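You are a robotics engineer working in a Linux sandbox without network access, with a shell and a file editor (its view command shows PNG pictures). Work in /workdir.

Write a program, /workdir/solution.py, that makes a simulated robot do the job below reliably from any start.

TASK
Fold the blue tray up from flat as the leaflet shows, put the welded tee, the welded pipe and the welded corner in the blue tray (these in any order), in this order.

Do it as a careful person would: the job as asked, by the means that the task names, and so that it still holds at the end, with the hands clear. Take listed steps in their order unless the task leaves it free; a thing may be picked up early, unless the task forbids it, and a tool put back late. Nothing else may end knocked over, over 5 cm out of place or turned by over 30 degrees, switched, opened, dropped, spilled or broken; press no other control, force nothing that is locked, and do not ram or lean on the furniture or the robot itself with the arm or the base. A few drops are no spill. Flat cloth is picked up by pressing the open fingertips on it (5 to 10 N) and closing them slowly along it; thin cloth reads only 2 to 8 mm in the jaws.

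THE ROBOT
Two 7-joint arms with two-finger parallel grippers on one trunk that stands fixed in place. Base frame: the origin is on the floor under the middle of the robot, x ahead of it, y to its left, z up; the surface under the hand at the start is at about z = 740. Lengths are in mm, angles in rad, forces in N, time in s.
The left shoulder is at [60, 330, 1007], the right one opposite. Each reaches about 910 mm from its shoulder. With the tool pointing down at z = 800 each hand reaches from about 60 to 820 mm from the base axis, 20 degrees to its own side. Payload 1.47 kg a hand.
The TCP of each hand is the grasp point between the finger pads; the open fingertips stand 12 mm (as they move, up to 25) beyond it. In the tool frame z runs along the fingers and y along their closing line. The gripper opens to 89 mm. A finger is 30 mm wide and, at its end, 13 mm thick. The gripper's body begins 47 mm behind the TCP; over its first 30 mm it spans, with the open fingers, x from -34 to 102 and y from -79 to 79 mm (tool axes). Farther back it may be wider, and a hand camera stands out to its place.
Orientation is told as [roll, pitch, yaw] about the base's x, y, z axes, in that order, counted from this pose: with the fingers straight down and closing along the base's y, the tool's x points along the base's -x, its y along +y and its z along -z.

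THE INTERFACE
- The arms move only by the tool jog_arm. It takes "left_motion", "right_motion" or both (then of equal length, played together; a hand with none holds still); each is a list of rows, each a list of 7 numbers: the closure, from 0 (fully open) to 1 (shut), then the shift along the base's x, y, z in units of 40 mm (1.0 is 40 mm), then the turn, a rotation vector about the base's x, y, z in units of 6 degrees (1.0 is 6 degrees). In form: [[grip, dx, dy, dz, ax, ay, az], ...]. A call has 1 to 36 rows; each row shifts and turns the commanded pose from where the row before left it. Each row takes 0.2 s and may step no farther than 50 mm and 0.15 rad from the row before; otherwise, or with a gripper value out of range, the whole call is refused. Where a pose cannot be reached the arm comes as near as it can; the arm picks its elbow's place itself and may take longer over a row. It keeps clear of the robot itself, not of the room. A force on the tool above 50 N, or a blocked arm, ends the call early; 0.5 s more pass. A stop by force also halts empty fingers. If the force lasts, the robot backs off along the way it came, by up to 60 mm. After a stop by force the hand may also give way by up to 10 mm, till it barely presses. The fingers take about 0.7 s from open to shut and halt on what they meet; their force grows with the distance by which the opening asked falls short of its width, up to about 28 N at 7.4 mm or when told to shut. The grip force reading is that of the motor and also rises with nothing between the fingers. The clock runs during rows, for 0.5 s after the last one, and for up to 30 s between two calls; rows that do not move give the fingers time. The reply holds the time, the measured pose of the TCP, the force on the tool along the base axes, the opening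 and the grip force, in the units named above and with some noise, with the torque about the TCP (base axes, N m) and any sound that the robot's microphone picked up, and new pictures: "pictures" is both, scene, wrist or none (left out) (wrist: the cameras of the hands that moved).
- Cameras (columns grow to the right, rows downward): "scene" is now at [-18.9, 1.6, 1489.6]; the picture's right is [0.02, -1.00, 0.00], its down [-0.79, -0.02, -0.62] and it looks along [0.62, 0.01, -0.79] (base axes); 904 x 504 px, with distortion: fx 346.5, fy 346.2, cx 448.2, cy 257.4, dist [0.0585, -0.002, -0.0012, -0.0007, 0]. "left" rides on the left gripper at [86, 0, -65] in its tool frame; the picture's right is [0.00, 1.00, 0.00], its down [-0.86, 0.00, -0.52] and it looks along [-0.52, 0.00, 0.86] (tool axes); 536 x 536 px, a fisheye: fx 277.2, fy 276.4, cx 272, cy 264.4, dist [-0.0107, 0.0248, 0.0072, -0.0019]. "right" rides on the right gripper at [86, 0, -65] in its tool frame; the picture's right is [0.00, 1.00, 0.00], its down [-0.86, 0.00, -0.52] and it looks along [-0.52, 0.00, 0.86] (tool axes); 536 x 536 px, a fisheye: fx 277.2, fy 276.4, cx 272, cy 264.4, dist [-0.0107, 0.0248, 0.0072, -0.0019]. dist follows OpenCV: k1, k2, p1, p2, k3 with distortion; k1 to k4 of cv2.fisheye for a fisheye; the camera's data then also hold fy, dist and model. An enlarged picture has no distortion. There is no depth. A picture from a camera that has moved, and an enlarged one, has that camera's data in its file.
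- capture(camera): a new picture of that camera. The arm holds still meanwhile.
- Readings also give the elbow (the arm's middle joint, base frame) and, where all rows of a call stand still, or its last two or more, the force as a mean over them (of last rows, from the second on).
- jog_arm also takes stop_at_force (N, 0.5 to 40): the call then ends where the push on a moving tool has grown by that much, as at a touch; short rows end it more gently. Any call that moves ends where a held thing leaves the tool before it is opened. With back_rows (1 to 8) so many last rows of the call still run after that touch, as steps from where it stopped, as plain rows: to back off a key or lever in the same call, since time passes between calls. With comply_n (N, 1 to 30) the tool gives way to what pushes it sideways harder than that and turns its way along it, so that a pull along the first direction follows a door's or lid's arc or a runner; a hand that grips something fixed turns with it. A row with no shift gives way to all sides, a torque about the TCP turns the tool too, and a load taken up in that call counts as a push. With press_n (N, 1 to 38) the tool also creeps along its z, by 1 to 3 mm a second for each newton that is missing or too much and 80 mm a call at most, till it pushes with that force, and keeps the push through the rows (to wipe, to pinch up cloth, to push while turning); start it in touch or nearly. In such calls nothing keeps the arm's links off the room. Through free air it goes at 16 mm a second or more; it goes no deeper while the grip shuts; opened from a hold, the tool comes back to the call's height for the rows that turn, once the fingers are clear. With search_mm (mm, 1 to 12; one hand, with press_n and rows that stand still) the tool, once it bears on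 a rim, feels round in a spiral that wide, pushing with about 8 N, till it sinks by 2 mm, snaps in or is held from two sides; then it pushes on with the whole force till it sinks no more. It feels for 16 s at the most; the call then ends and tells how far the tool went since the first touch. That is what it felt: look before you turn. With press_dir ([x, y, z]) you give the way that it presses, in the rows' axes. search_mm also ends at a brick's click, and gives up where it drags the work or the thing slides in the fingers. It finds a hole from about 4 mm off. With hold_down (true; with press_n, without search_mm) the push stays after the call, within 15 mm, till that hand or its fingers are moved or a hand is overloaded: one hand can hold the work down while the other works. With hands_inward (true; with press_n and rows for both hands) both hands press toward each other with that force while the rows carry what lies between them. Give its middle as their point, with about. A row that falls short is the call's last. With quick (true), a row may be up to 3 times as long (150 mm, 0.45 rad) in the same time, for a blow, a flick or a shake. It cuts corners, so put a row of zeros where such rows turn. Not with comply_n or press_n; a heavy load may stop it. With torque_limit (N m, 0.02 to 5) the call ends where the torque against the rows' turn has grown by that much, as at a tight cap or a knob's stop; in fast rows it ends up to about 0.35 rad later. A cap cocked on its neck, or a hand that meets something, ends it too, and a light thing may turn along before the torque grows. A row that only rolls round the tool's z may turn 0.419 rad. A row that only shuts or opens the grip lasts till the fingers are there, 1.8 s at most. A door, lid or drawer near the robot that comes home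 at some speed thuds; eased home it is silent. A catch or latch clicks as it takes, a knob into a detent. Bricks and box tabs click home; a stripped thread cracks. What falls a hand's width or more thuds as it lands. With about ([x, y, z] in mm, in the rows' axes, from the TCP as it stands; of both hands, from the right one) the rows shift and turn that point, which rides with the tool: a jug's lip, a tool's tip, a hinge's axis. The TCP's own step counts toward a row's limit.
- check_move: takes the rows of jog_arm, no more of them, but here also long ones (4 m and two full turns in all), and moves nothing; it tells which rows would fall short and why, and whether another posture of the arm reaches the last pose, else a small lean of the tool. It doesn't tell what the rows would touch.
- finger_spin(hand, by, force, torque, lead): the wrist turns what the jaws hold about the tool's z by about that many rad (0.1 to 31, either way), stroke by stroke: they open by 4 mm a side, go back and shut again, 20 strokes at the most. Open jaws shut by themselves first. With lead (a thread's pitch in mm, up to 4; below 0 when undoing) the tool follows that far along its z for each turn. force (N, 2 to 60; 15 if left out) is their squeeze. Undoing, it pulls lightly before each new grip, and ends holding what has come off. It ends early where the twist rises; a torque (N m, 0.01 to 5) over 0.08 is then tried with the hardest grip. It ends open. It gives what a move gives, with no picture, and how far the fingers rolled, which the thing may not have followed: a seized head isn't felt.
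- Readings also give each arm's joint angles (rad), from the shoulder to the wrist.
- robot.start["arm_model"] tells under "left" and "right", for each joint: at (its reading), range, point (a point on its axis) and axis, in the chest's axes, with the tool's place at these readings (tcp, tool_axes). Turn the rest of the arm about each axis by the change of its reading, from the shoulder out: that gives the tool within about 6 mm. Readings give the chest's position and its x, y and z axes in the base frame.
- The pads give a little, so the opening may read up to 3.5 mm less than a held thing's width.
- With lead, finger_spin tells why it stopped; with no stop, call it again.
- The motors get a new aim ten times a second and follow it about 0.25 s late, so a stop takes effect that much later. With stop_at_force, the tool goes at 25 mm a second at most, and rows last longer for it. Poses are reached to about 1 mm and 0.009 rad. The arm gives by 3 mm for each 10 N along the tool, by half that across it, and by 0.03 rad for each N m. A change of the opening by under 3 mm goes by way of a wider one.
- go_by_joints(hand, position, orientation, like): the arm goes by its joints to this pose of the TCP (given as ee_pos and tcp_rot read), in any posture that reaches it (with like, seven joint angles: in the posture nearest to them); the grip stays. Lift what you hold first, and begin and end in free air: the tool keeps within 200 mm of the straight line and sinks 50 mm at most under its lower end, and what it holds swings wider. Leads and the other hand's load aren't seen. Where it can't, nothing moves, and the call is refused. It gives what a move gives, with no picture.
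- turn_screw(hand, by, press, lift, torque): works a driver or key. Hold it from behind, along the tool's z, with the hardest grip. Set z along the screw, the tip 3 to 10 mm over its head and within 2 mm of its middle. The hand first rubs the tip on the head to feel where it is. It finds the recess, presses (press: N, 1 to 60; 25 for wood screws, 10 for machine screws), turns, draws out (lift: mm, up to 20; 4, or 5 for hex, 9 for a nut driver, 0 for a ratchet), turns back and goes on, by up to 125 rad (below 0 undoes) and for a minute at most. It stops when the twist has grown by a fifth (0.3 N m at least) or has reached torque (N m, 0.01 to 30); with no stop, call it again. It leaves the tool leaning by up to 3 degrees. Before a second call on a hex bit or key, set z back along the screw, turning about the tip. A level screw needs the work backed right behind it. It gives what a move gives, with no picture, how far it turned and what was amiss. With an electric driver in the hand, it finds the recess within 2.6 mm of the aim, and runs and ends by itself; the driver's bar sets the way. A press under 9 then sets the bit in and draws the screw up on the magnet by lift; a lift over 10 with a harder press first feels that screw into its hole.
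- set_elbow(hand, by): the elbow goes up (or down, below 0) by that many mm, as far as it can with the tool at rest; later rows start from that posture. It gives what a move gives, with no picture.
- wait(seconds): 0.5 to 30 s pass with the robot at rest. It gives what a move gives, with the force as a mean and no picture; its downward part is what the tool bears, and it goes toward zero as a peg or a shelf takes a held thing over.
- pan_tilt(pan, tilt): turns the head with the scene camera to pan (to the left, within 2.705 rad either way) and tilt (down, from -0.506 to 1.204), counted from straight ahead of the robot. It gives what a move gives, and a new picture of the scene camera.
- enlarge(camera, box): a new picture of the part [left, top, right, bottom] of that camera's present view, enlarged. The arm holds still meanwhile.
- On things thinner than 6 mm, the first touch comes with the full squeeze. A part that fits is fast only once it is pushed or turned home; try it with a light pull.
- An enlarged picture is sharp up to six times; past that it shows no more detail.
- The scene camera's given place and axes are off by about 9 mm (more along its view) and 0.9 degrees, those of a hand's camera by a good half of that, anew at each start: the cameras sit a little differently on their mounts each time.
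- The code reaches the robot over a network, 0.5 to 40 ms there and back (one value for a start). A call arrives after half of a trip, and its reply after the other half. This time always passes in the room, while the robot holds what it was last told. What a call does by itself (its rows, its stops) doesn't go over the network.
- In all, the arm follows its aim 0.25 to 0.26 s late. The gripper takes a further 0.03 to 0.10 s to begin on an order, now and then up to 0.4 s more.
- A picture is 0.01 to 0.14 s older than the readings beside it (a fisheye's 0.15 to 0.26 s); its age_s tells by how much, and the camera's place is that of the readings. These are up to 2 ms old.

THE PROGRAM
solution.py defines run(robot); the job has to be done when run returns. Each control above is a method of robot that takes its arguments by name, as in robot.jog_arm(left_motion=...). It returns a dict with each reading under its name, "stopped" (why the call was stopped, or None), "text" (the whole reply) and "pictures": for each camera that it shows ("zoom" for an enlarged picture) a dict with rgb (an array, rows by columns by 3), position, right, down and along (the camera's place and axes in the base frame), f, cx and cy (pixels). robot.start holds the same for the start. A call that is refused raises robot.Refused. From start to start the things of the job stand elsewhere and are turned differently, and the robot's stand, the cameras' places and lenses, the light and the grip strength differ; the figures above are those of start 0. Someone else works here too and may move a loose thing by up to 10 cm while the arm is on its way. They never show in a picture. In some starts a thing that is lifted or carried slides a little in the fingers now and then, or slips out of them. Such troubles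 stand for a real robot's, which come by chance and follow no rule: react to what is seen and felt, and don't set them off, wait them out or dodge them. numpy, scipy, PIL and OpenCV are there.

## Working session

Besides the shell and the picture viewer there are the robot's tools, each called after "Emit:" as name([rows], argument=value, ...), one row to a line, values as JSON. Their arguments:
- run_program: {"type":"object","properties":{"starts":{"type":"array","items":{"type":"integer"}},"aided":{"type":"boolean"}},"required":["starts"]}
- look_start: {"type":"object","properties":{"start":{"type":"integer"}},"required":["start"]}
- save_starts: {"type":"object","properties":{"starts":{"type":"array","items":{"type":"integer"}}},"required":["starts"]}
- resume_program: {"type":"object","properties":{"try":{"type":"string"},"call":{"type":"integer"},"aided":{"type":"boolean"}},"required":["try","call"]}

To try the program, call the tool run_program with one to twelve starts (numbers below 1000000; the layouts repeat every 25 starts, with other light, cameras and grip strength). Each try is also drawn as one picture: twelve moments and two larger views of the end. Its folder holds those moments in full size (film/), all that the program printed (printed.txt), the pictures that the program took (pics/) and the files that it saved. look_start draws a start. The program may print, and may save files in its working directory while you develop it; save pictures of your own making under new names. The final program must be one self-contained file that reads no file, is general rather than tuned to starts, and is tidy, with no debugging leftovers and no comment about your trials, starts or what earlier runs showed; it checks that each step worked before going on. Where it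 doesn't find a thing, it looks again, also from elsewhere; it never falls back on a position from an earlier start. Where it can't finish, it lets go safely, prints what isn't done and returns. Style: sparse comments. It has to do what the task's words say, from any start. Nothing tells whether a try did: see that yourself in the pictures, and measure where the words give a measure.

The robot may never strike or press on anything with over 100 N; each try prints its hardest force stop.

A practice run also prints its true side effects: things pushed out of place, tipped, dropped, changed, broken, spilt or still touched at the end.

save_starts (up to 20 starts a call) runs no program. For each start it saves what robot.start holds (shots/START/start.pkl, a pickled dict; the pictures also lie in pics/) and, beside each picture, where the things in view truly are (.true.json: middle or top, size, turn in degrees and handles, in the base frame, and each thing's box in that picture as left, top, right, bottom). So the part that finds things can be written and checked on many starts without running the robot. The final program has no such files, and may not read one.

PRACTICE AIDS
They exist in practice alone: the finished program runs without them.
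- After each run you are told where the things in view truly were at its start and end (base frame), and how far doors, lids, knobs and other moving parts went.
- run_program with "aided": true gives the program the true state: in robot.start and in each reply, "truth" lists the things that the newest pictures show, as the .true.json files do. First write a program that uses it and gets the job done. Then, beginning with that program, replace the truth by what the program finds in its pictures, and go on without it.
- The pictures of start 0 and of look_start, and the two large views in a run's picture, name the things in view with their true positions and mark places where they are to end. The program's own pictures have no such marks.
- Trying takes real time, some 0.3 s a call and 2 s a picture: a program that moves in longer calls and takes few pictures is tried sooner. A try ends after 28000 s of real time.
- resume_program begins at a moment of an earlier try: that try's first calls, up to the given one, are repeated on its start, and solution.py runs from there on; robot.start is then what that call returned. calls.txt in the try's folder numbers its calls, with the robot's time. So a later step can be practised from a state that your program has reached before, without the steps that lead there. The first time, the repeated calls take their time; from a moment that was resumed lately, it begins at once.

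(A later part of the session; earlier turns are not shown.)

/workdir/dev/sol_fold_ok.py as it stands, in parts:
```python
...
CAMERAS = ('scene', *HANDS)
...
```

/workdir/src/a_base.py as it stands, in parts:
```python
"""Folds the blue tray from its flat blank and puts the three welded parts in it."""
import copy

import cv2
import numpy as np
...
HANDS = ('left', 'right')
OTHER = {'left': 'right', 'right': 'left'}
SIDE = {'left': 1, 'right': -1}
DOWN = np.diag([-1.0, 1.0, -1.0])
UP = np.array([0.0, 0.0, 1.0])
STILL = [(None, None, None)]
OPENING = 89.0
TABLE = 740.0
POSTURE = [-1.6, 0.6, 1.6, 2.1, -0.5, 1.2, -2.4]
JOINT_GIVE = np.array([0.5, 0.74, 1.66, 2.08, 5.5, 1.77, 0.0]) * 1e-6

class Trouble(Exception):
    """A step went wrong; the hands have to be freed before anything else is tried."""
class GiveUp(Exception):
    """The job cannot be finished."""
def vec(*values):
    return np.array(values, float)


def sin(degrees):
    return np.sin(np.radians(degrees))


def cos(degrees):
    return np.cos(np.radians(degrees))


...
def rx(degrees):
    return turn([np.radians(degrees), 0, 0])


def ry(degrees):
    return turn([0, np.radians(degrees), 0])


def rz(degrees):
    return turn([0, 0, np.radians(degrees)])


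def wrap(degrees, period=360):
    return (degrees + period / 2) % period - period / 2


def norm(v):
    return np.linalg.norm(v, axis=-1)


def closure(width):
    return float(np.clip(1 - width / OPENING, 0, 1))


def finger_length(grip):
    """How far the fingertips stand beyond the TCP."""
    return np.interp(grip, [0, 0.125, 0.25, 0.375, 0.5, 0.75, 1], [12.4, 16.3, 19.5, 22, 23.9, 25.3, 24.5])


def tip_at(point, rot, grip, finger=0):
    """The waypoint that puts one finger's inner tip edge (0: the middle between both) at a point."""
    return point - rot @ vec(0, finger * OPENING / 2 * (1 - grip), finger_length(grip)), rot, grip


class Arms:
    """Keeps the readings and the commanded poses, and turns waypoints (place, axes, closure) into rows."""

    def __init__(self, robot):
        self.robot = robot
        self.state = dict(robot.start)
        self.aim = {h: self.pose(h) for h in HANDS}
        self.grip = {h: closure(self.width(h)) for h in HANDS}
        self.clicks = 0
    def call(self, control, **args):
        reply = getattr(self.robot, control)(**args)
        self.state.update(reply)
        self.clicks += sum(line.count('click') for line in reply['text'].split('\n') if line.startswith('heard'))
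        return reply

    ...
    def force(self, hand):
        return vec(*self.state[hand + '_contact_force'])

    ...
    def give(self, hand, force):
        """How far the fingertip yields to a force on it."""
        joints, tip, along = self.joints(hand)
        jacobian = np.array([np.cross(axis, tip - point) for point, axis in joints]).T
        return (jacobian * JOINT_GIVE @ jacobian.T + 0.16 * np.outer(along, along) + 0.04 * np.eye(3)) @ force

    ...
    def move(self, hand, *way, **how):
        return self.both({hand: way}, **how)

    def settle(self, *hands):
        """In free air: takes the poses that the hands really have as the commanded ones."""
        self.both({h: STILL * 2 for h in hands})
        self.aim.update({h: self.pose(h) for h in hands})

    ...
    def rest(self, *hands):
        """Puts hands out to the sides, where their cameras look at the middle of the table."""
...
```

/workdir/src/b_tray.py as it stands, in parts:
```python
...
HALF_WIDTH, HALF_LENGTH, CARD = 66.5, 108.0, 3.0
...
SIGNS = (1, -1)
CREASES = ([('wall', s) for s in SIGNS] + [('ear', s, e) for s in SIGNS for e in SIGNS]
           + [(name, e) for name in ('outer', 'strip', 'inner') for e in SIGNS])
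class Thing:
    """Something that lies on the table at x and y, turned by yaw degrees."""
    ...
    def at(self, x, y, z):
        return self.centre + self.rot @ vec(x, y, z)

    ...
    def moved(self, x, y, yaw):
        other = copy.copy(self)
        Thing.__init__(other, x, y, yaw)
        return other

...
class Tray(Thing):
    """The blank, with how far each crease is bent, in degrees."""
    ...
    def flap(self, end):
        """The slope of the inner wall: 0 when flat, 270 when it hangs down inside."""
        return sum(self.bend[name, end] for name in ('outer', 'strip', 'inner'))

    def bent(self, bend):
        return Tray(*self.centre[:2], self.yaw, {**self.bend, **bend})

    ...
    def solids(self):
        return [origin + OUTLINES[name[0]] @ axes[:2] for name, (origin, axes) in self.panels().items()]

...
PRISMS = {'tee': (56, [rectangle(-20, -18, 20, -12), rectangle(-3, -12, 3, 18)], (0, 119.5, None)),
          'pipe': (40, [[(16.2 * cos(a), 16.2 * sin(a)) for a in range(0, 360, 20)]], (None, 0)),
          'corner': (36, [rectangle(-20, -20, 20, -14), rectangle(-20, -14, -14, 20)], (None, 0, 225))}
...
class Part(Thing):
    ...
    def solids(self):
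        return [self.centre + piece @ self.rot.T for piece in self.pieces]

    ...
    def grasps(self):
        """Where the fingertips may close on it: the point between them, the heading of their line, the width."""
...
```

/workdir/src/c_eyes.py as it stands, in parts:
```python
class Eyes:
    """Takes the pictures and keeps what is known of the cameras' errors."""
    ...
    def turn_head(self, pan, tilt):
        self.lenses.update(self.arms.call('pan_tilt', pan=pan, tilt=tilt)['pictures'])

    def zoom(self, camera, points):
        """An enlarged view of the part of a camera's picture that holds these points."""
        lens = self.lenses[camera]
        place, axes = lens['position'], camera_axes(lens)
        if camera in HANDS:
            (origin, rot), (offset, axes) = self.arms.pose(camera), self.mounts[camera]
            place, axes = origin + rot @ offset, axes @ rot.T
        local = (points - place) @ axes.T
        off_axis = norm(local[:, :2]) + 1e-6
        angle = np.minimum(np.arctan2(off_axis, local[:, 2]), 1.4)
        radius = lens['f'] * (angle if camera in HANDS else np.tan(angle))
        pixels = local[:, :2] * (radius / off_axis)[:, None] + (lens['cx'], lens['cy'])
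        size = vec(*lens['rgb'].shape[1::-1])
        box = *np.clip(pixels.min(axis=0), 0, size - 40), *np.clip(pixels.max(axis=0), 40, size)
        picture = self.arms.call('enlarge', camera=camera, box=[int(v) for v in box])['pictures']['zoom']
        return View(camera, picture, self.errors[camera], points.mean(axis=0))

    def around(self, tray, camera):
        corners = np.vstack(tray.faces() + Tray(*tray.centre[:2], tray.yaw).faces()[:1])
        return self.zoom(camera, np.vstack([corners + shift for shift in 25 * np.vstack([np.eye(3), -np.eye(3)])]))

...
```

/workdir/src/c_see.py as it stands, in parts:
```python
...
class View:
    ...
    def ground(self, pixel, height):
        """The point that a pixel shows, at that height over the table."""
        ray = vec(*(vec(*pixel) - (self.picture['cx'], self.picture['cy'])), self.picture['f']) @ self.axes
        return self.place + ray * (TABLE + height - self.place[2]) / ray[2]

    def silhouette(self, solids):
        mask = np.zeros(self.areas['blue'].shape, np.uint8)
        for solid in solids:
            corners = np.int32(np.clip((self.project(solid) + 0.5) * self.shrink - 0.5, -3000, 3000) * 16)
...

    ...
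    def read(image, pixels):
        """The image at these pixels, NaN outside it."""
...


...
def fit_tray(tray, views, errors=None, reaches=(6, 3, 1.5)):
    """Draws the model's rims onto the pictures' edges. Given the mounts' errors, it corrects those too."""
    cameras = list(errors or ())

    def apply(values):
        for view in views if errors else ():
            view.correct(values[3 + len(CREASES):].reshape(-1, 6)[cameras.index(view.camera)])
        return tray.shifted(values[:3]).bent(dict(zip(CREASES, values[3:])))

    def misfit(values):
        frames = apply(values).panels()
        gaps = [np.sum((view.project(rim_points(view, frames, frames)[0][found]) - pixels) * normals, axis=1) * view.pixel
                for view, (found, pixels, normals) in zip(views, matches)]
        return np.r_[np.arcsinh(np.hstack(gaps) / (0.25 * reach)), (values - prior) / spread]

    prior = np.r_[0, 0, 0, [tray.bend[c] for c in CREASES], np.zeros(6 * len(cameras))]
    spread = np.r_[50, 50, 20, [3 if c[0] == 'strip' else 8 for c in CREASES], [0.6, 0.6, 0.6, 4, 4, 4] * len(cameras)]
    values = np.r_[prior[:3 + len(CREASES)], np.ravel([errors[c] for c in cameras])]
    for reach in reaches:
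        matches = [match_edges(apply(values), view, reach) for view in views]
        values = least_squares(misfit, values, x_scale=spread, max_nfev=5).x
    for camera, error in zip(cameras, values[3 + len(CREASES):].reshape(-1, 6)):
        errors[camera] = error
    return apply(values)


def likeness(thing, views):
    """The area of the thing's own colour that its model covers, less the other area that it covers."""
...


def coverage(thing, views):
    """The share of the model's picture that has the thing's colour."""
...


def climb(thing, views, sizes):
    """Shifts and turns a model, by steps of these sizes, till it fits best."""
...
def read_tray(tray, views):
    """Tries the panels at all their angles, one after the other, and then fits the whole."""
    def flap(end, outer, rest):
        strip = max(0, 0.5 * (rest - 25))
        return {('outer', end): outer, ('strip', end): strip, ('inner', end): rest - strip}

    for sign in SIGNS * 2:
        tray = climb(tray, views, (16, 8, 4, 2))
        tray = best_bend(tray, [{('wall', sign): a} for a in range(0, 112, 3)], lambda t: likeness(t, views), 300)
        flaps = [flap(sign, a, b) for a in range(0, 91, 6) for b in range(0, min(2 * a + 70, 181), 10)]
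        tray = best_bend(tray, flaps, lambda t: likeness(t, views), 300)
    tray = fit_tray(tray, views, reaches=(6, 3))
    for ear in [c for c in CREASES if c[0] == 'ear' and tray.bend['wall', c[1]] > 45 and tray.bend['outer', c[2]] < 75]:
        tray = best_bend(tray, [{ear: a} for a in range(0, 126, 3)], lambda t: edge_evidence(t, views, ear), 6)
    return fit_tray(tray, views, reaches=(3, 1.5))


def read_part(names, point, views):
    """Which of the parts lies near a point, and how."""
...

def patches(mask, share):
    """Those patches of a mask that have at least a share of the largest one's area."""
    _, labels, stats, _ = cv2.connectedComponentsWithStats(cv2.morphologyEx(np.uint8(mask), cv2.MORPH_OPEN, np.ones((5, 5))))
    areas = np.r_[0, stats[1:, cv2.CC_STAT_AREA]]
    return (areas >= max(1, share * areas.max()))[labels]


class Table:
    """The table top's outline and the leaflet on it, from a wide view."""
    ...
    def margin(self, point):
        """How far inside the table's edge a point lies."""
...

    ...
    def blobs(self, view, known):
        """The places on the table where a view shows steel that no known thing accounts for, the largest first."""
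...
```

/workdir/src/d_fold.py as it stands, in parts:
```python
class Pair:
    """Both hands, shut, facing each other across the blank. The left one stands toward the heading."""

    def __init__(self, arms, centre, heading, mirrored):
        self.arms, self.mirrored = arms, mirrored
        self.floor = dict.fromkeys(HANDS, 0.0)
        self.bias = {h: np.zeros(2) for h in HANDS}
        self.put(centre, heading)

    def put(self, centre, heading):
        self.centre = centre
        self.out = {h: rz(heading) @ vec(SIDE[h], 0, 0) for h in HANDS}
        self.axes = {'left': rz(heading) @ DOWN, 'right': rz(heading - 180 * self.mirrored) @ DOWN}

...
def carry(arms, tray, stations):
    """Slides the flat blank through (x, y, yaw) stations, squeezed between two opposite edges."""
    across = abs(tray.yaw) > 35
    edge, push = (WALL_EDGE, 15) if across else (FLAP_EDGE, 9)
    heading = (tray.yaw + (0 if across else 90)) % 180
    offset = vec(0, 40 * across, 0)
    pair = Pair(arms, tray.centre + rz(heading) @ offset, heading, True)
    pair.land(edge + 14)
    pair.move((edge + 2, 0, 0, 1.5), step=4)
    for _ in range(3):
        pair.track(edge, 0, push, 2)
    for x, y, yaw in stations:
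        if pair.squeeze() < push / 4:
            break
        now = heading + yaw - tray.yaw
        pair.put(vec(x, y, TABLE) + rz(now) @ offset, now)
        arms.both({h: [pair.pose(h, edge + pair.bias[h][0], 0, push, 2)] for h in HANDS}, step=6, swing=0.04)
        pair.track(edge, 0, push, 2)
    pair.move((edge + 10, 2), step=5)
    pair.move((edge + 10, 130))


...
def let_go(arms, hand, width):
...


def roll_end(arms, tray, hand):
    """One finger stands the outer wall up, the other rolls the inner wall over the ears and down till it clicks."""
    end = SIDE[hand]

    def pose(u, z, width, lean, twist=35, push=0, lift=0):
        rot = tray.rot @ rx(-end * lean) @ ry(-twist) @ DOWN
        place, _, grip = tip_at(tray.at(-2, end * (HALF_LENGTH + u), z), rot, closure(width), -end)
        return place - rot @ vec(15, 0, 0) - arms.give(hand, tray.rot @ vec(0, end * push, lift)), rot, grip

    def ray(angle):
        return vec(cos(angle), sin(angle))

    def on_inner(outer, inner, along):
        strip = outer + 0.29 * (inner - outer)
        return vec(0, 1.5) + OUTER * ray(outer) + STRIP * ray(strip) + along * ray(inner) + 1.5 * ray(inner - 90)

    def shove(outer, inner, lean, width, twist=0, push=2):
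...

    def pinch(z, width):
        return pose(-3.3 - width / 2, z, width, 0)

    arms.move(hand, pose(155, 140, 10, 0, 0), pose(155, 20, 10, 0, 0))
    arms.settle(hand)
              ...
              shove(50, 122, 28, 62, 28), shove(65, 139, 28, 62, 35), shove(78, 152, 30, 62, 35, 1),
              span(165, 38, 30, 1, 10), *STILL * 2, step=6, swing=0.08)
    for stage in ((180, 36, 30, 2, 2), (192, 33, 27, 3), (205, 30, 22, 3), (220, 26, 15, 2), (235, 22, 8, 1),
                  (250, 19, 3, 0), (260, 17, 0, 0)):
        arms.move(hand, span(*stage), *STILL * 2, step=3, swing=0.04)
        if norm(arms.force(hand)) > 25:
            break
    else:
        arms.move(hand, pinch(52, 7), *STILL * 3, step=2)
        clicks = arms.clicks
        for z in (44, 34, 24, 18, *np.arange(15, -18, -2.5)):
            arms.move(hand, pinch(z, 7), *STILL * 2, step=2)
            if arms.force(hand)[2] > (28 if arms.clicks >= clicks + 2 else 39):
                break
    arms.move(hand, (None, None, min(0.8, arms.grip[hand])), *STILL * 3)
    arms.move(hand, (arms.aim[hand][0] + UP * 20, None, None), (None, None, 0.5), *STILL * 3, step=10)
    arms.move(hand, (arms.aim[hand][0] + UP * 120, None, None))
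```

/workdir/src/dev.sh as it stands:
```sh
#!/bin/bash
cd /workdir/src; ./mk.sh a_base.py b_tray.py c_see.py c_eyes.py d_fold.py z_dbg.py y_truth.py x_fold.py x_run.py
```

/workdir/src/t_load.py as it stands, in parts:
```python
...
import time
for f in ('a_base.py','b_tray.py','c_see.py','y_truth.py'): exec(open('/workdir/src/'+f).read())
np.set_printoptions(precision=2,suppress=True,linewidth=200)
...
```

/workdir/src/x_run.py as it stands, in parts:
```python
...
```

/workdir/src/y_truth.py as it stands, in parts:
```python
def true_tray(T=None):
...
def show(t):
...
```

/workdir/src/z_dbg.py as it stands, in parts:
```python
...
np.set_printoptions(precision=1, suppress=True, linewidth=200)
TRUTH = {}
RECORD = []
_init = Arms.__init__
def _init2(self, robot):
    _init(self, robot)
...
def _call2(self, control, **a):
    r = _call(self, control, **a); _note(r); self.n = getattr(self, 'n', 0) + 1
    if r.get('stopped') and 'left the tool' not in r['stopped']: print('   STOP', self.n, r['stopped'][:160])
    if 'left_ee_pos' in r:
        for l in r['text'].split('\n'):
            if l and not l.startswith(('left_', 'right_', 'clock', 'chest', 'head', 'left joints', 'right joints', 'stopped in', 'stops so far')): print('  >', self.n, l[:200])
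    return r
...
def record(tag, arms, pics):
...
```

```bash
cd /workdir/src; python3 - <<'E'
s=open('a_base.py').read()
s=s.replace('''    def settle(self, *hands):''','''    def feel(self, hand, place, force):
        """Goes toward a place till something is touched. Returns how far short of it the hand stopped."""
        rows, self.aim[hand], _ = self.rows(hand, [(place, None, None)], 5, 1)
        reply = self.call('jog_arm', stop_at_force=force, **{hand + '_motion': rows})
        if reply['stopped']:
            self.aim[hand] = self.pose(hand)
        return norm(self.aim[hand][0] - place)

    def reaches(self, hand, *way):
        rows = self.rows(hand, way, 150, 0.5)[0]
        return 'every row is in reach' in self.robot.check_move(**{hand + '_motion': rows})['text']

    def settle(self, *hands):''')
s=s.replace('''class Arms:''','''def shoulder(hand):
    return vec(60, 330 * SIDE[hand], TABLE)


def heading(way):
    return np.degrees(np.arctan2(way[1], way[0]))


def wrist_yaw(hand, place, line):
    """The yaw, within the wrist's range at that place, that makes the fingers close along a heading."""
    return wrap(line + 90 - (middle := heading(place - shoulder(hand)) + 100 * SIDE[hand]), 180) + middle


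def clearance(pose, points):
    """How far a hand in that pose stays from the points, and all but its fingers from the table."""
    place, rot, grip = pose
    half = OPENING / 2 * (1 - grip)
    boxes = np.array([[(-15, 15), (-half - 13, half + 13), (-5, finger_length(grip))],
                      [(-12, 12), (-half - 30, half + 30), (-47, -5)], *HAND_BODY])
    local = ((points - place) @ rot)[:, None]
    gap = norm(np.maximum(np.maximum(boxes[..., 0] - local, local - boxes[..., 1]), 0)).min(initial=99)
    return min(gap, place[2] - TABLE + (boxes[2:] * rot[2][:, None]).min(axis=2).sum(axis=1).min())


class Arms:''')
s=s.replace('''JOINT_GIVE =''','''HAND_BODY = [[(-8, 8), (-81, 81), (-100, -36)], [(-38, 38), (-50, 50), (-260, -47)], [(68, 104), (-16, 16), (-104, -60)],
             [(25, 70), (-6, 6), (-130, -90)], [(-67, -30), (-22, 22), (-145, -95)]]
JOINT_GIVE =''')
open('a_base.py','w').write(s)

s=open('c_eyes.py').read()
s=s.replace("def zoom(self, camera, points):","def zoom(self, camera, points, grain=2.0):").replace("points.mean(axis=0))","points.mean(axis=0), grain)")
i=s.index('    def around')
s=s[:i]+'''    def around(self, camera, points, margin, grain=2.0):
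        shifts = margin * np.vstack([np.eye(3), -np.eye(3)])
        return self.zoom(camera, np.vstack([np.vstack(points) + shift for shift in shifts]), grain)

    def wide(self, camera='scene'):
        return self.zoom(camera, np.array([(x, y, TABLE) for x in (310, 950) for y in (-620, 620)]))

    def search(self, tray):
        """Looks for the tray all over the table."""
        views = [self.wide()]
        tries = (tray.moved(x, y, yaw) for x in range(400, 800, 40) for y in range(-360, 361, 40) for yaw in range(-90, 90, 15))
        return climb(max(tries, key=lambda t: likeness(t, views)), views, (16, 8, 4, 2))

    def measure(self, tray):
        """With both hands at rest: where the tray is and how it is bent, starting from what is expected."""
        for _ in range(4):
            views = [self.around(camera, tray.solids(), 35) for camera in CAMERAS]
            start, tray = tray, read_tray(tray, views)
            if coverage(tray, views) < 0.75:
                tray = self.search(start)
            elif norm(tray.centre - start.centre) < 25:
                return tray
        raise GiveUp('the tray is not to be seen')

    def calibrate(self, tray):
        """Looks at the flat blank from many sides and corrects the cameras so that their pictures agree."""
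        views = [self.around(camera, tray.solids(), 25) for camera in CAMERAS]
        for hand in HANDS:
            side = SIDE[hand]
            middle = vec(min(tray.centre[0], 520), side * max(side * tray.centre[1], -40), TABLE + 210)
            for yaw in (10 * side, 110 * side):
                self.arms.move(hand, (middle - rz(yaw) @ vec(80, 0, 0) + (0, 60 * side, 0), rz(yaw) @ DOWN, 0), *STILL * 2)
                views.append(self.around(hand, tray.solids(), 25))
            self.arms.rest(hand)
        return fit_tray(tray, views, self.errors, (25, 16, 10, 6, 3, 1.5, 1.5))

    def find_parts(self, table, known, names):
        """With both hands at rest: those of the named parts that lie on the table."""
        parts, names, checked = [], list(names), []
        for camera in CAMERAS:
            wide = self.wide(camera) if names else None
            while names and (places := [place for place in table.blobs(wide, known + parts)
                                        if all(norm(place - other) > 10 for other in checked)]):
                checked.append(place := places[0])
                views = [self.around(c, [place], 70, 0.8) for c in ('scene', nearer_hand(place))]
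                part = read_part(names, place, views)
                if coverage(part, views) > 0.6 and all(norm(part.centre - p.centre) > 25 for p in parts):
                    parts.append(part)
                    names.remove(part.name)
        return parts
'''
open('c_eyes.py','w').write(s)
s=open('a_base.py').read()
s=s.replace('''def heading(way):''','''def nearer_hand(place):
    return 'left' if place[1] > 0 else 'right'


def heading(way):''')
open('a_base.py','w').write(s)
s=open('d_fold.py').read()
s=s.replace("def __init__(self, arms, centre, heading, mirrored)","def __init__(self, arms, centre, yaw, mirrored)").replace("self.put(centre, heading)","self.put(centre, yaw)").replace("def put(self, centre, heading)","def put(self, centre, yaw)").replace("{h: rz(heading) @ vec(SIDE[h], 0, 0)","{h: rz(yaw) @ vec(SIDE[h], 0, 0)").replace("{'left': rz(heading) @ DOWN, 'right': rz(heading - 180","{'left': rz(yaw) @ DOWN, 'right': rz(yaw - 180").replace("stands toward the heading","stands toward the yaw")
i=s.index("    else:\n        arms.move(hand, pinch(52, 7)")
s=s[:i]+'''    else:
        press_home(arms, tray, hand)
    leave_end(arms, hand)


def press_home(arms, tray, hand):
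    """With the end wall lightly between the fingers: slides down it till the palm presses the tabs in."""
    arms.move(hand, pinch(arms, tray, hand, 52, 7), *STILL * 3, step=2)
    clicks = arms.clicks
    for z in (44, 34, 24, 18, *np.arange(15, -18, -2.5)):
        arms.move(hand, pinch(arms, tray, hand, z, 7), *STILL * 2, step=2)
        if arms.force(hand)[2] > (32 if arms.clicks >= clicks + 2 else 39):
            break


def leave_end(arms, hand):
    arms.move(hand, (None, None, min(0.8, arms.grip[hand])), *STILL * 3)
    arms.move(hand, (arms.aim[hand][0] + UP * 20, None, None), (None, None, min(0.5, arms.grip[hand])), *STILL * 3, step=10)
    arms.move(hand, (arms.aim[hand][0] + UP * 120, None, None))


def press_again(arms, tray, hand):
    arms.move(hand, pinch(arms, tray, hand, 150, 30), pinch(arms, tray, hand, 80, 30))
    arms.settle(hand)
    arms.move(hand, pinch(arms, tray, hand, 52, 30), step=8)
    press_home(arms, tray, hand)
    leave_end(arms, hand)
'''
s=s.replace('''def roll_end(arms, tray, hand):
    """One finger stands the outer wall up, the other rolls the inner wall over the ears and down till it clicks."""
    end = SIDE[hand]

    def pose(u, z, width, lean, twist=35, push=0, lift=0):
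        rot = tray.rot @ rx(-end * lean) @ ry(-twist) @ DOWN
        place, _, grip = tip_at(tray.at(-2, end * (HALF_LENGTH + u), z), rot, closure(width), -end)
        return place - rot @ vec(15, 0, 0) - arms.give(hand, tray.rot @ vec(0, end * push, lift)), rot, grip
''','''def at_end(arms, tray, hand, u, z, width, lean, twist=35, push=0, lift=0):
    """The waypoint with the inner finger's corner u beyond the end's crease and z up."""
    end = SIDE[hand]
    rot = tray.rot @ rx(-end * lean) @ ry(-twist) @ DOWN
    place, _, grip = tip_at(tray.at(-2, end * (HALF_LENGTH + u), z), rot, closure(width), -end)
    return place - rot @ vec(15, 0, 0) - arms.give(hand, tray.rot @ vec(0, end * push, lift)), rot, grip


def pinch(arms, tray, hand, z, width):
    return at_end(arms, tray, hand, -3.3 - width / 2, z, width, 0)


def roll_end(arms, tray, hand):
    """One finger stands the outer wall up, the other rolls the inner wall over the ears and down till it clicks."""
    pose = partial(at_end, arms, tray, hand)
''')
s=s.replace('''    def pinch(z, width):
        return pose(-3.3 - width / 2, z, width, 0)

''','')
s=s.replace("    heading = (tray.yaw + (0 if across else 90)) % 180\n","    first = (tray.yaw + (0 if across else 90)) % 180\n").replace("Pair(arms, tray.centre + rz(heading) @ offset, heading, True)","Pair(arms, tray.centre + rz(first) @ offset, first, True)").replace("now = heading + yaw - tray.yaw","now = first + yaw - tray.yaw")
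open('d_fold.py','w').write(s)
s=open('a_base.py').read()
s=s.replace('import copy\n','import copy\nfrom functools import partial\n')
open('a_base.py','w').write(s)
E
cat > e_parts.py <<'E'


class Grasp:
    """A way to hold a part: the point between the fingertips, the hand's yaw, and its lean about the closing line."""

    def __init__(self, part, point, yaw, lean, width):
        self.part, self.yaw, self.lean, self.width = part, yaw, lean, width
        self.point = point + UP * 15 * abs(sin(lean))

    def pose(self, gap, lift=0, part=None):
        """The waypoint with the fingers a gap wider than the part, which may lie elsewhere."""
        part = part or self.part
        rot = rz(self.yaw + part.yaw - self.part.yaw) @ ry(self.lean) @ DOWN
        place = tip_at(part.at(*self.part.local(self.point)) + UP * lift, rot, closure(self.width))[0]
        return place, rot, 1 if gap is None else closure(self.width + gap)


def cloud(things):
    return np.vstack([thing.points() for thing in things])


def hover(arms, hand, place, height, things):
    """Brings a hand's camera over a place, or as near to that as it safely can."""
    way = (place - shoulder(hand)) * (1, 1, 0)
    rot = rz(heading(way) + 20 * SIDE[hand]) @ DOWN
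    poses = [(shoulder(hand) + way / norm(way) * reach + UP * height, rot, 0)
             for reach in np.arange(min(norm(way), 620), 0, -20)]
    pose = next(pose for pose in poses if clearance(pose, cloud(things)) > 15)
    arms.move(hand, (pose[0] + UP * 50, rot, 0), pose, *STILL * 2)


def plan_grasp(arms, hand, part, things):
    """The most upright grasp that the arm reaches and that leaves room round the hand."""
    points, options = cloud(things), []
    for point, line, width in part.grasps():
        yaw = wrist_yaw(hand, point, line)
        outward = cos(yaw - heading(point - shoulder(hand)))
        for lean in (0, 15, 30, 40):
            grasp = Grasp(part, point, yaw, -lean * np.sign(outward), width)
            room = min(clearance(grasp.pose(24, lift), points) for lift in (0, 25, 50, 90))
            options.append((lean + 0.15 * width - 5 * abs(outward) + 6 * max(0, 12 - room), grasp))
    for _, grasp in sorted(options, key=lambda option: option[0]):
        if arms.reaches(hand, grasp.pose(24, 90), grasp.pose(24)):
            return grasp
    raise Trouble(f'the {part.name} is out of reach')


def pick(arms, hand, grasp):
    arms.move(hand, grasp.pose(24, 90), grasp.pose(24, 45))
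    arms.settle(hand)
    arms.move(hand, grasp.pose(24, 40))
    if arms.feel(hand, grasp.pose(24)[0], 6) > 6:
        raise Trouble(f'the fingers met something over the {grasp.part.name}')
    arms.move(hand, (None, None, closure(grasp.width + 6)), (None, None, 1), *STILL * 3)
    if not grasp.width - 4.5 < arms.width(hand) < grasp.width + 8:
        raise Trouble(f'no {grasp.part.name} between the fingers')


def bring(arms, hand, grasp, goal, floor):
    """Lifts the held part over everything and sets it down gently as the goal shows it."""
    halfway = goal.moved(*(grasp.part.centre[:2] + goal.centre[:2]) / 2, (grasp.part.yaw + goal.yaw) / 2)
    ways = ([grasp.pose(None, 90)], [grasp.pose(None, 90, halfway), grasp.pose(None, 90, goal)],
            [grasp.pose(None, floor + 25, goal)])
    for way in ways:
        if not arms.move(hand, *way, step=20, swing=0.1, carrying=True) or arms.width(hand) < max(2, grasp.width - 8):
            raise Trouble(f'the {grasp.part.name} slipped out of the fingers')
    arms.feel(hand, grasp.pose(None, floor - 2, goal)[0], 3)
    arms.move(hand, (None, None, closure(grasp.width + 14)), *STILL * 2)
    arms.move(hand, (arms.aim[hand][0] + UP * 100, None, None), step=25)


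def goal_in_tray(hand, grasp, tray, inside):
    """Where in the tray the held part goes: with most room for it and for the hand, the pipe nearest the middle."""
    def room(goal):
        gaps = [clearance(grasp.pose(14, CARD, goal), cloud([tray] + inside) + UP * 0),
                *((HALF_WIDTH - 2, HALF_LENGTH - 8) - np.abs(tray.local(goal.points())[:, :2]).max(axis=0)),
                *(norm(goal.points()[::4, None] - other.points()[::4]).min() for other in inside)]
        return min(*gaps, 10) - 0.05 * abs(abs(tray.local(goal.centre)[1]) - 56 * (goal.name != 'pipe'))

    goals = [grasp.part.moved(*tray.at(x, y, 0)[:2],
                              grasp.part.yaw - grasp.yaw + wrist_yaw(hand, tray.at(x, y, 0), tray.yaw + line))
             for x in (0, -20, 20) for y in SIDE[hand] * vec(56, 28, 0, -28, -56) for line in (0, 90)]
    return max(goals, key=room)
E
sed -i 's/ + UP \* 0),/),/' e_parts.py; grep -n "def points" -A3 b_tray.py | head -5
```

```text
72:    def points(self):
73-        return np.vstack([origin + RIMS[name[0]][:, :2] @ axes[:2] for name, (origin, axes) in self.panels().items()])
74-
75-    def holds(self, part):
--
```

```bash
cd /workdir/src; cat > f_job.py <<'E'


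# Half sizes of the rectangles round the blank that have to be free of parts while it is slid and while it is folded.
SLIDING_ROOM = ((170, 205), (105, 320), (210, 110))
FOLDING_ROOM = ((175, 205), (100, 370), (210, 110))


class Job:
    def __init__(self, robot):
        self.arms = Arms(robot)
        self.eyes = Eyes(self.arms)
        self.tray = self.table = None
        self.parts, self.inside = [], []
        self.locked = set()

    def look(self):
        self.arms.rest(*HANDS)
        self.tray = self.eyes.measure(self.tray)

    def survey(self):
        """Finds the table, the leaflet and the parts that are not in the tray."""
        self.look()
        self.table = Table(self.eyes.wide())
        missing = [name for name in PRISMS if all(name != part.name for part in self.inside)]
        self.parts = self.eyes.find_parts(self.table, self.things(), missing)

    def things(self, *parts):
        return [self.tray, *parts] + ([self.table.leaflet] if self.table.leaflet else [])

    def attempt(self, step, *args):
        """Runs a step. If it goes wrong, the fingers let go and the hands rise."""
        try:
            step(*args)
            return True
        except Trouble as trouble:
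            print(f'{step.__name__}: {trouble}')
            self.arms.withdraw()
            return False

    def stations(self):
        """The poses through which the blank slides to where both hands can work on it."""
        front = self.table.front(40)
        x = front + 170 if front < 345 else min(front + 110, max(500, front + 85))
        goal, now = vec(max(x, 470), 40, 0), vec(*self.tray.centre[:2], self.tray.yaw)
        count = int(max(abs(now[2]) / 12, norm(goal[:2] - now[:2]) / 40)) + 1
        return np.linspace(now, goal, count + 1)

    def in_the_way(self, place, stations, margin=0):
        rooms = [(station, SLIDING_ROOM) for station in stations] + [(stations[-1], FOLDING_ROOM)]
        return any(np.all(np.abs(Thing(*station).local(place)[:2]) < vec(*half) + margin)
                   for station, halves in rooms for half in halves)

    def parking_place(self, hand, part, stations):
        others = cloud(self.things(*[p for p in self.parts if p.name != part.name]))
        places = sorted((vec(x, y, TABLE) for x in range(360, 720, 20) for y in range(-600, 601, 20)),
                        key=lambda place: norm(place - part.centre))
        for place in places:
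            if (self.table.margin(place) > 65 and 330 < norm(place - shoulder(hand)) < 610
                    and norm((others - place)[:, :2]).min() > 65 and not self.in_the_way(place, stations, 15)):
                swing = heading(place - shoulder(hand)) - heading(part.centre - shoulder(hand))
                return part.moved(*place[:2], part.yaw + swing)
        raise Trouble(f'no room to put the {part.name} aside')

    def shift_part(self, part, stations=None):
        """Puts a part in the tray, or aside if the blank has stations to pass or the part is too far off for that."""
        hand, others = nearer_hand(part.centre), [p for p in self.parts if p is not part]
        hover(self.arms, hand, part.centre, 130, self.things(*self.parts))
        views = [self.eyes.around(hand, [part.centre], 75, 0.8)]
        part = max(climb(part, views, (4, 2, 1, 0.5)), read_part([part.name], part.centre, views),
                   key=lambda p: likeness(p, views))
        if coverage(part, views) < 0.7:
            raise Trouble(f'the {part.name} is not where it was')
        grasp = plan_grasp(self.arms, hand, part, self.things(*others))
        aside = stations is not None or grasp.lean
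        if aside:
            goal = self.parking_place(hand, part, self.stations()[-1:] if stations is None else stations)
        else:
            goal = goal_in_tray(hand, grasp, self.tray, self.inside)
        pick(self.arms, hand, grasp)
        bring(self.arms, hand, grasp, goal, 0 if aside else CARD)
        if not aside:
            self.inside.append(goal)

    def place_blank(self):
        for _ in range(12):
            self.survey()
            stations = self.stations()
            blocking = [part for part in self.parts if self.in_the_way(part.centre, stations)]
            if blocking:
                self.attempt(self.shift_part, min(blocking, key=lambda part: part.centre[0]), stations)
            elif np.any(np.abs(stations[-1] - stations[0]) > (8, 20, 4)):
                self.attempt(carry, self.arms, self.tray, stations[1:])
                self.tray = self.tray.moved(*stations[-1])
            else:
                return
        raise GiveUp('the blank could not be slid to a place to fold it')

    def close_end(self, hand):
        arms, tray, end, other = self.arms, self.tray, SIDE[hand], OTHER[hand]
        (hold_end if -end in self.locked else brace_ears)(arms, tray, other)
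        clicks = arms.clicks
        (press_again if tray.bend['outer', end] > 80 else roll_end)(arms, tray, hand)
        if arms.clicks > clicks:
            self.locked.add(end)
        let_go(arms, other, max(36, arms.width(other)))

    def next_fold(self, tried):
        """The step that the tray needs next, with its arguments, and the bends that it should leave."""
        bend, given = self.tray.bend, (self.arms, self.tray)
        self.locked = {end for end in self.locked if bend['outer', end] > 80}
        if not self.locked:
            if min(bend['wall', s] for s in SIGNS) < 6:
                return (prise_walls, *given, tried[prise_walls]), {('wall', s): 11 for s in SIGNS}
            for hand, side in SIDE.items():
                if bend['wall', side] < 65:
                    return (raise_wall, *given, hand), {('wall', side): 82}
        for hand, end in SIDE.items():
            sides = [s for s in (-1, 1) if bend['ear', s, end] < 68 and bend['outer', end] < 30]
            if sides:
                return (fold_ears, *given, hand, sides), {('ear', s, end): 90 for s in sides}
        if not self.locked:
            if min(self.tray.flap(e) for e in SIGNS) < 7:
                return (prise_flaps, *given, tried[prise_flaps]), {('inner', e): 13 for e in SIGNS}
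            if min(bend['wall', s] for s in SIGNS) < 79.5 and tried[tuck_walls] < 2:
                return (tuck_walls, *given, 'left', SIGNS), {('wall', s): 82 for s in SIGNS}
        for hand, end in SIDE.items():
            if end not in self.locked:
                return (self.close_end, hand), {(name, end): 90 for name in ('outer', 'strip', 'inner')}
        return None, None

    def fold(self):
        tried = Counter()
        while True:
            step, expected = self.next_fold(tried)
            if not step:
                return
            tried[step[0]] += 1
            if tried[step[0]] > 6:
                raise GiveUp(f'{step[0].__name__} failed again and again')
            if self.attempt(*step):
                self.tray = self.tray.bent(expected)
            self.look()

    def check_inside(self):
        """Looks down into the tray and notes which parts lie there."""
        hover(self.arms, 'left', self.tray.at(40, 0, 0), 190, self.things())
        view = self.eyes.around('left', self.tray.solids(), 10, 0.8)
        self.inside = read_contents(self.tray, view, self.inside)

    def fill(self):
        for _ in range(12):
            self.survey()
            if self.parts:
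                if self.attempt(self.shift_part, min(self.parts, key=lambda part: part.centre[0])):
                    continue
            self.attempt(self.check_inside)
            if len(self.inside) == len(PRISMS):
                return
        raise GiveUp('not all parts were found and moved')

    def work(self):
        self.arms.rest(*HANDS)
        self.eyes.turn_head(0, 0.9)
        self.tray = self.eyes.calibrate(self.eyes.search(Tray(0, 0, 0)))
        self.place_blank()
        self.tray = self.eyes.calibrate(self.tray)
        self.fold()
        self.fill()


def run(robot):
    job = Job(robot)
    try:
        job.work()
    except (GiveUp, Trouble, robot.Refused) as reason:
        job.arms.withdraw()
        left = ['folding the tray'] * (len(job.locked) < 2)
        left += [f'the {name}' for name in PRISMS if all(name != part.name for part in job.inside)]
        print(f'Not done: {", ".join(left)} ({reason}).')
    job.arms.rest(*HANDS)
E
python3 - <<'E'
s=open('/workdir/src/a_base.py').read()
s=s.replace('import copy\n','import copy\nfrom collections import Counter\n')
s+='''
    def withdraw(self):
        """Opens the fingers a little and takes both hands straight up, whatever they were doing."""
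        for hand in HANDS:
            for _ in range(4):
                place, rot = self.aim[hand] = self.pose(hand)
                if place[2] > TABLE + 125:
                    break
                try:
                    self.move(hand, (None, None, closure(self.width(hand) + 14)), *STILL * 2)
                    self.move(hand, (vec(*place[:2], TABLE + 140), None, None), step=15)
                except Trouble:
                    pass
'''
open('/workdir/src/a_base.py','w').write(s)
s=open('/workdir/src/c_see.py').read()
s=s.replace('''def patches(''','''def read_contents(tray, view, expected):
    """The parts that a view from above shows in the tray, trying first those that were put there."""
    area = view.areas['steel']
    area[view.silhouette([np.array([tray.at(s * 62, e * 99, z) for s in SIGNS for e in SIGNS for z in (0, 30)])]) == 0] = -1
    found, expected = [], list(expected)
    while names := [name for name in PRISMS if all(name != part.name for part in found)]:
        if expected:
            part = climb(expected.pop(), [view], (8, 4, 2, 1))
            if coverage(part, [view]) < 0.75:
                continue
        else:
            row, column = np.unravel_index(np.argmax(cv2.blur(area, (25, 25))), area.shape)
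            part = read_part(names, view.ground(vec(column, row) / view.shrink, 20), [view])
            if coverage(part, [view]) < 0.6:
                break
        found.append(part)
        area[view.silhouette(part.solids()) > 0] = -0.3
    return found


def patches(''')
open('/workdir/src/c_see.py','w').write(s)
E
cat > x_job.py <<'E'

_zoom = Eyes.zoom
def _zoom2(s, cam, pts, grain=2.0):
    v = _zoom(s, cam, pts, grain); s.arms.state['errors'] = dict(s.errors); record('zoom', s.arms, {cam: v.picture}); return v
Eyes.zoom = _zoom2
def sp(p): return '%s/%s(%.0f %.0f %.0f)' % (p.name, p.roll, *p.centre[:2], p.yaw)
def _wrap(cls, name, after):
    f = getattr(cls, name)
    def g(s, *a, **k):
        r = f(s, *a, **k); after(s, r, *a); return r
    g.__name__ = name; setattr(cls, name, g)
_wrap(Job, 'look', lambda s, r: print(s.arms.n, show(s.tray), ('| ' + show(true_tray())) if TRUTH else ''))
_wrap(Job, 'survey', lambda s, r: print('   parts', *[sp(p) for p in s.parts], 'front', s.table.front(40), 'leaflet %.0f %.0f %.1f' % (*s.table.leaflet.centre[:2], s.table.leaflet.yaw) if s.table.leaflet else None))
_wrap(Job, 'check_inside', lambda s, r: print('   inside', *[sp(p) for p in s.inside]))
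_wrap(Eyes, 'calibrate', lambda s, r, t: print('   cal', {k: np.round(v, 2).tolist() for k, v in s.errors.items()}))
_att = Job.attempt
def _att2(s, step, *a):
    print('>>', s.arms.n, step.__name__, *[sp(x) if isinstance(x, Part) else x for x in a if isinstance(x, (str, int, Part, list))]); return _att(s, step, *a)
Job.attempt = _att2
_pick = pick
def pick(arms, hand, g):
    print('   pick', hand, sp(g.part), 'yaw %.0f lean %.0f w %.0f' % (g.yaw, g.lean, g.width)); _pick(arms, hand, g); print('   width', arms.width(hand))
_bring = bring
def bring(arms, hand, g, goal, floor):
    print('   to', sp(goal)); _bring(arms, hand, g, goal, floor)
_run = run
def run(robot):
    import traceback, sys
    try: (MAIN or _run)(robot)
    except Exception: print(*traceback.format_exc().split('\n')[-8:], sep='\n')
    print('END')
MAIN = None
E
: > x_run.py
cat > dev.sh <<'E'
#!/bin/bash
cd /workdir/src; ./mk.sh a_base.py b_tray.py c_see.py c_eyes.py d_fold.py e_parts.py f_job.py z_dbg.py y_truth.py x_job.py x_run.py
E
./dev.sh; python3 -m pyflakes ../solution.py 2>/dev/null | head
```

```text
(no output)
```

Emit:
run_program(starts=[31])

```text
start 31: the program ran to its end; ended at 841 s after 453 calls; force stops 0; side effects: none; picture: runs/059_start31/film.png
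truly, at the start (base frame, mm): blue tray middle [556.0, 55.0, 741.0], turned -80.0 degrees; welded tee middle [615.0, 411.0, 758.0], turned -3.0 degrees; blue tray inside top [559.0, 56.0, 743.0], turned -80.0 degrees; welded pipe middle [709.0, -259.0, 760.0], turned -1.0 degrees; welded corner middle [825.0, -221.0, 758.0], turned 88.0 degrees; long apron middle [654.0, -701.0, 767.0], turned 0.0 degrees; long apron middle [654.0, -747.0, 767.0], turned 0.0 degrees; blue tray left front ear middle [437.0, 171.0, 741.0], turned to 0.0 degrees (shut 90.0, open 0.0); long rib middle [654.0, -793.0, 767.0], turned 0.0 degrees; blue tray left outer wall middle [532.0, 193.0, 741.0], turned to 0.0 degrees (shut 90.0, open 0.0); blue tray left wall top middle [526.0, 227.0, 741.0], turned to 0.0 degrees (shut 90.0, open 0.0); blue tray left inner wall middle [520.0, 261.0, 741.0], turned to 0.0 degrees (shut 90.0, open 0.0); long rib middle [654.0, -839.0, 767.0], turned 0.0 degrees; blue tray front wall middle [459.0, 38.0, 741.0], turned to 0.0 degrees (shut 90.0, open 0.0); blue tray left back ear middle [628.0, 205.0, 741.0], turned to 0.0 degrees (shut 90.0, open 0.0); blue tray back wall middle [652.0, 72.0, 741.0], turned to 0.0 degrees (shut 90.0, open 0.0)
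truly, at the end (base frame, mm): blue tray middle [499.0, 46.0, 741.0], turned -89.0 degrees; welded tee middle [500.0, 76.0, 761.0], turned -89.0 degrees; blue tray inside top [503.0, 46.0, 743.0], turned -89.0 degrees; welded pipe middle [507.0, 20.0, 763.0], turned -85.0 degrees; welded corner middle [501.0, -8.0, 761.0], turned -1.0 degrees; blue tray left wall top middle [497.0, 151.0, 805.0], turned to 86.1 degrees (shut 90.0, open 0.0); blue tray left outer wall middle [497.0, 155.0, 773.0], turned to 89.6 degrees (shut 90.0, open 0.0); blue tray left front ear middle [460.0, 151.0, 772.0], turned to 89.6 degrees (shut 90.0, open 0.0); blue tray left inner wall middle [497.0, 148.0, 774.0], turned to 93.3 degrees (shut 90.0, open 0.0); blue tray left back ear middle [535.0, 152.0, 773.0], turned to 89.6 degrees (shut 90.0, open 0.0); long apron middle [654.0, -701.0, 767.0], turned 0.0 degrees; long apron middle [654.0, -747.0, 767.0], turned 0.0 degrees
truly, parts that move: blue tray left front ear turns from 90 (shut) to 0 (open) degrees: 0 at the start, -1.9 to 151.3 on the way, 89.6 at the end; blue tray left outer wall turns from 90 (shut) to 0 (open) degrees: 0 at the start, -0.1 to 90.4 on the way, 89.6 at the end; blue tray left wall top turns from 90 (shut) to 0 (open) degrees: 0 at the start, -0.3 to 88.6 on the way, 86.1 at the end; blue tray left inner wall turns from 90 (shut) to 0 (open) degrees: 0 at the start, -0.1 to 113.8 on the way, 93.3 at the end; blue tray front wall turns from 90 (shut) to 0 (open) degrees: 0 at the start, -1.1 to 135.9 on the way, 88.6 at the end; blue tray left back ear turns from 90 (shut) to 0 (open) degrees: 0 at the start, -6.7 to 153 on the way, 89.6 at the end; blue tray back wall turns from 90 (shut) to 0 (open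) degrees: 0 at the start, 0 to 139.5 on the way, 88.3 at the end; blue tray right inner wall turns from 90 (shut) to 0 (open) degrees: 0 at the start, 0 to 133.6 on the way, 92.7 at the end
+ -0 2 -1 F- -0 1 0 
>> 204 prise_flaps 0
229 502.8 45.0 1.0 W 77 77 E+ 91 90 E- 92 88 F+ 0 2 12 F- -0 2 10 
>> 229 tuck_walls left
251 501.9 44.7 1.2 W 83 82 E+ 91 90 E- 91 91 F+ -0 4 10 F- 0 3 9 
>> 251 close_end left
  > 277 heard: click, click
295 501.8 44.7 1.1 W 89 88 E+ 88 133 E- 91 87 F+ 89 66 74 F- -0 3 10 
>> 295 close_end right
  > 322 heard: click, click
340 500.2 47.7 1.1 W 89 88 E+ 80 156 E- 81 79 F+ 89 66 76 F- 90 59 86 
343 500.2 47.7 1.1 W 89 88 E+ 81 182 E- 81 79 F+ 89 69 61 F- 90 58 85 
   parts tee/0(616 411 86) pipe/None(708 -258 13) corner/None(823 -220 85) front 417 leaflet 810 193 -4.0
>> 351 shift_part tee/0(616 411 86)
   pick left tee/0(616 412 87) yaw 177 lean -0 w 6
   width 5.9
   to tee/0(500 76 1)
   STOP 362 stopped in row 6 (left hand): the force on the tool changed by as much as was asked; the commanded pose now lies on the row's line, as far along as the tool got
370 500.1 47.7 1.1 W 89 88 E+ 80 181 E- 81 79 F+ 89 69 61 F- 90 57 89 
   parts pipe/None(708 -258 109) corner/None(823 -220 85) front 417 leaflet 810 193 -4.0
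>> 376 shift_part pipe/None(708 -258 109)
   pick right pipe/None(710 -257 55) yaw -5 lean 0 w 32
   width 33.1
   to pipe/None(501 20 -29)
   STOP 387 stopped in row 6 (right hand): the force on the tool changed by as much as was asked; the commanded pose now lies on the row's line, as far along as the tool go
395 500.1 47.6 1.1 W 89 88 E+ 81 181 E- 81 79 F+ 89 69 61 F- 90 48 122 
   parts corner/None(824 -220 87) front 417 leaflet 810 193 -4.0
>> 399 shift_part corner/None(824 -220 87)
   pick right corner/None(826 -219 85) yaw -5 lean -15 w 6
   width 6.1
   to corner/None(660 -240 86)
   STOP 410 stopped in row 6 (right hand): the force on the tool changed by as much as was asked; the commanded pose now lies on the row's line, as far along as the tool go
418 500.1 47.7 1.1 W 89 88 E+ 80 181 E- 81 79 F+ 89 69 62 F- 90 48 131 
   parts corner/None(660 -239 85) front 417 leaflet 810 193 -4.0
>> 422 shift_part corner/None(660 -239 85)
   pick right corner/None(661 -237 446) yaw -4 lean 0 w 6
   width 5.9
   to corner/None(501 -8 361)
   STOP 433 stopped in row 2 (right hand): the force on the tool changed by as much as was asked; the commanded pose now lies on the row's line, as far along as the tool go
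441 500.1 47.7 1.1 W 89 88 E+ 81 181 E- 81 79 F+ 89 69 62 F- 90 48 131 
   parts front 417 leaflet 810 193 -4.0
>> 442 check_inside
   inside pipe/None(509 21 3) tee/0(502 78 1) corner/None(503 -8 -2)
END
```

```bash
cd /workdir/src; python3 - <<'E'
s=open('c_see.py').read()
s=s.replace('''    tray = fit_tray(tray, views, reaches=(6, 3))
    for ear in [c for c in CREASES if c[0] == 'ear' and tray.bend['wall', c[1]] > 45 and tray.bend['outer', c[2]] < 75]:
''','''    tray = fit_tray(tray.bent(dict.fromkeys(tray.hidden(), 90)), views, reaches=(6, 3))
    for ear in [c for c in CREASES if c[0] == 'ear' and tray.bend['wall', c[1]] > 45 and c not in tray.hidden()]:
''')
s=s.replace('''    spread = np.r_[50, 50, 20, [3 if c[0] == 'strip' else 8 for c in CREASES], [0.6, 0.6, 0.6, 4, 4, 4] * len(cameras)]
''','''    bends = [0.01 if c in tray.hidden() else 3 if c[0] == 'strip' else 8 for c in CREASES]
    spread = np.r_[50, 50, 20, bends, [0.6, 0.6, 0.6, 4, 4, 4] * len(cameras)]
''')
open('c_see.py','w').write(s)
s=open('b_tray.py').read()
s=s.replace('''    def bent(self''','''    def hidden(self):
        """The creases that are rolled into an end wall; only then does it stay upright."""
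        return [c for c in CREASES if c[0] in ('ear', 'strip', 'inner') and self.bend['outer', c[-1]] > 80]

    def bent(self''')
open('b_tray.py','w').write(s)
s=open('z_dbg.py').read()
s=s.replace("TRUTH = {}\n","""TRUTH = {}
_LOG = open('log.txt', 'w', buffering=1); _print = print
def print(*a, **k): _print(*a, **k, file=_LOG)
""",1)
s=s.replace("if r.get('stopped') and 'left the tool' not in r['stopped']:","if r.get('stopped') and 'as much as was asked' not in r['stopped']:")
open('z_dbg.py','w').write(s)
s=open('x_job.py').read()
s=s.replace("    print('END')","    _print(open('log.txt').read()[-200:].split('\\n')[-2])")
open('x_job.py','w').write(s)
E
./dev.sh; cp ../solution.py ../dev/sol_first_full.py
```

```text
(no output)
```

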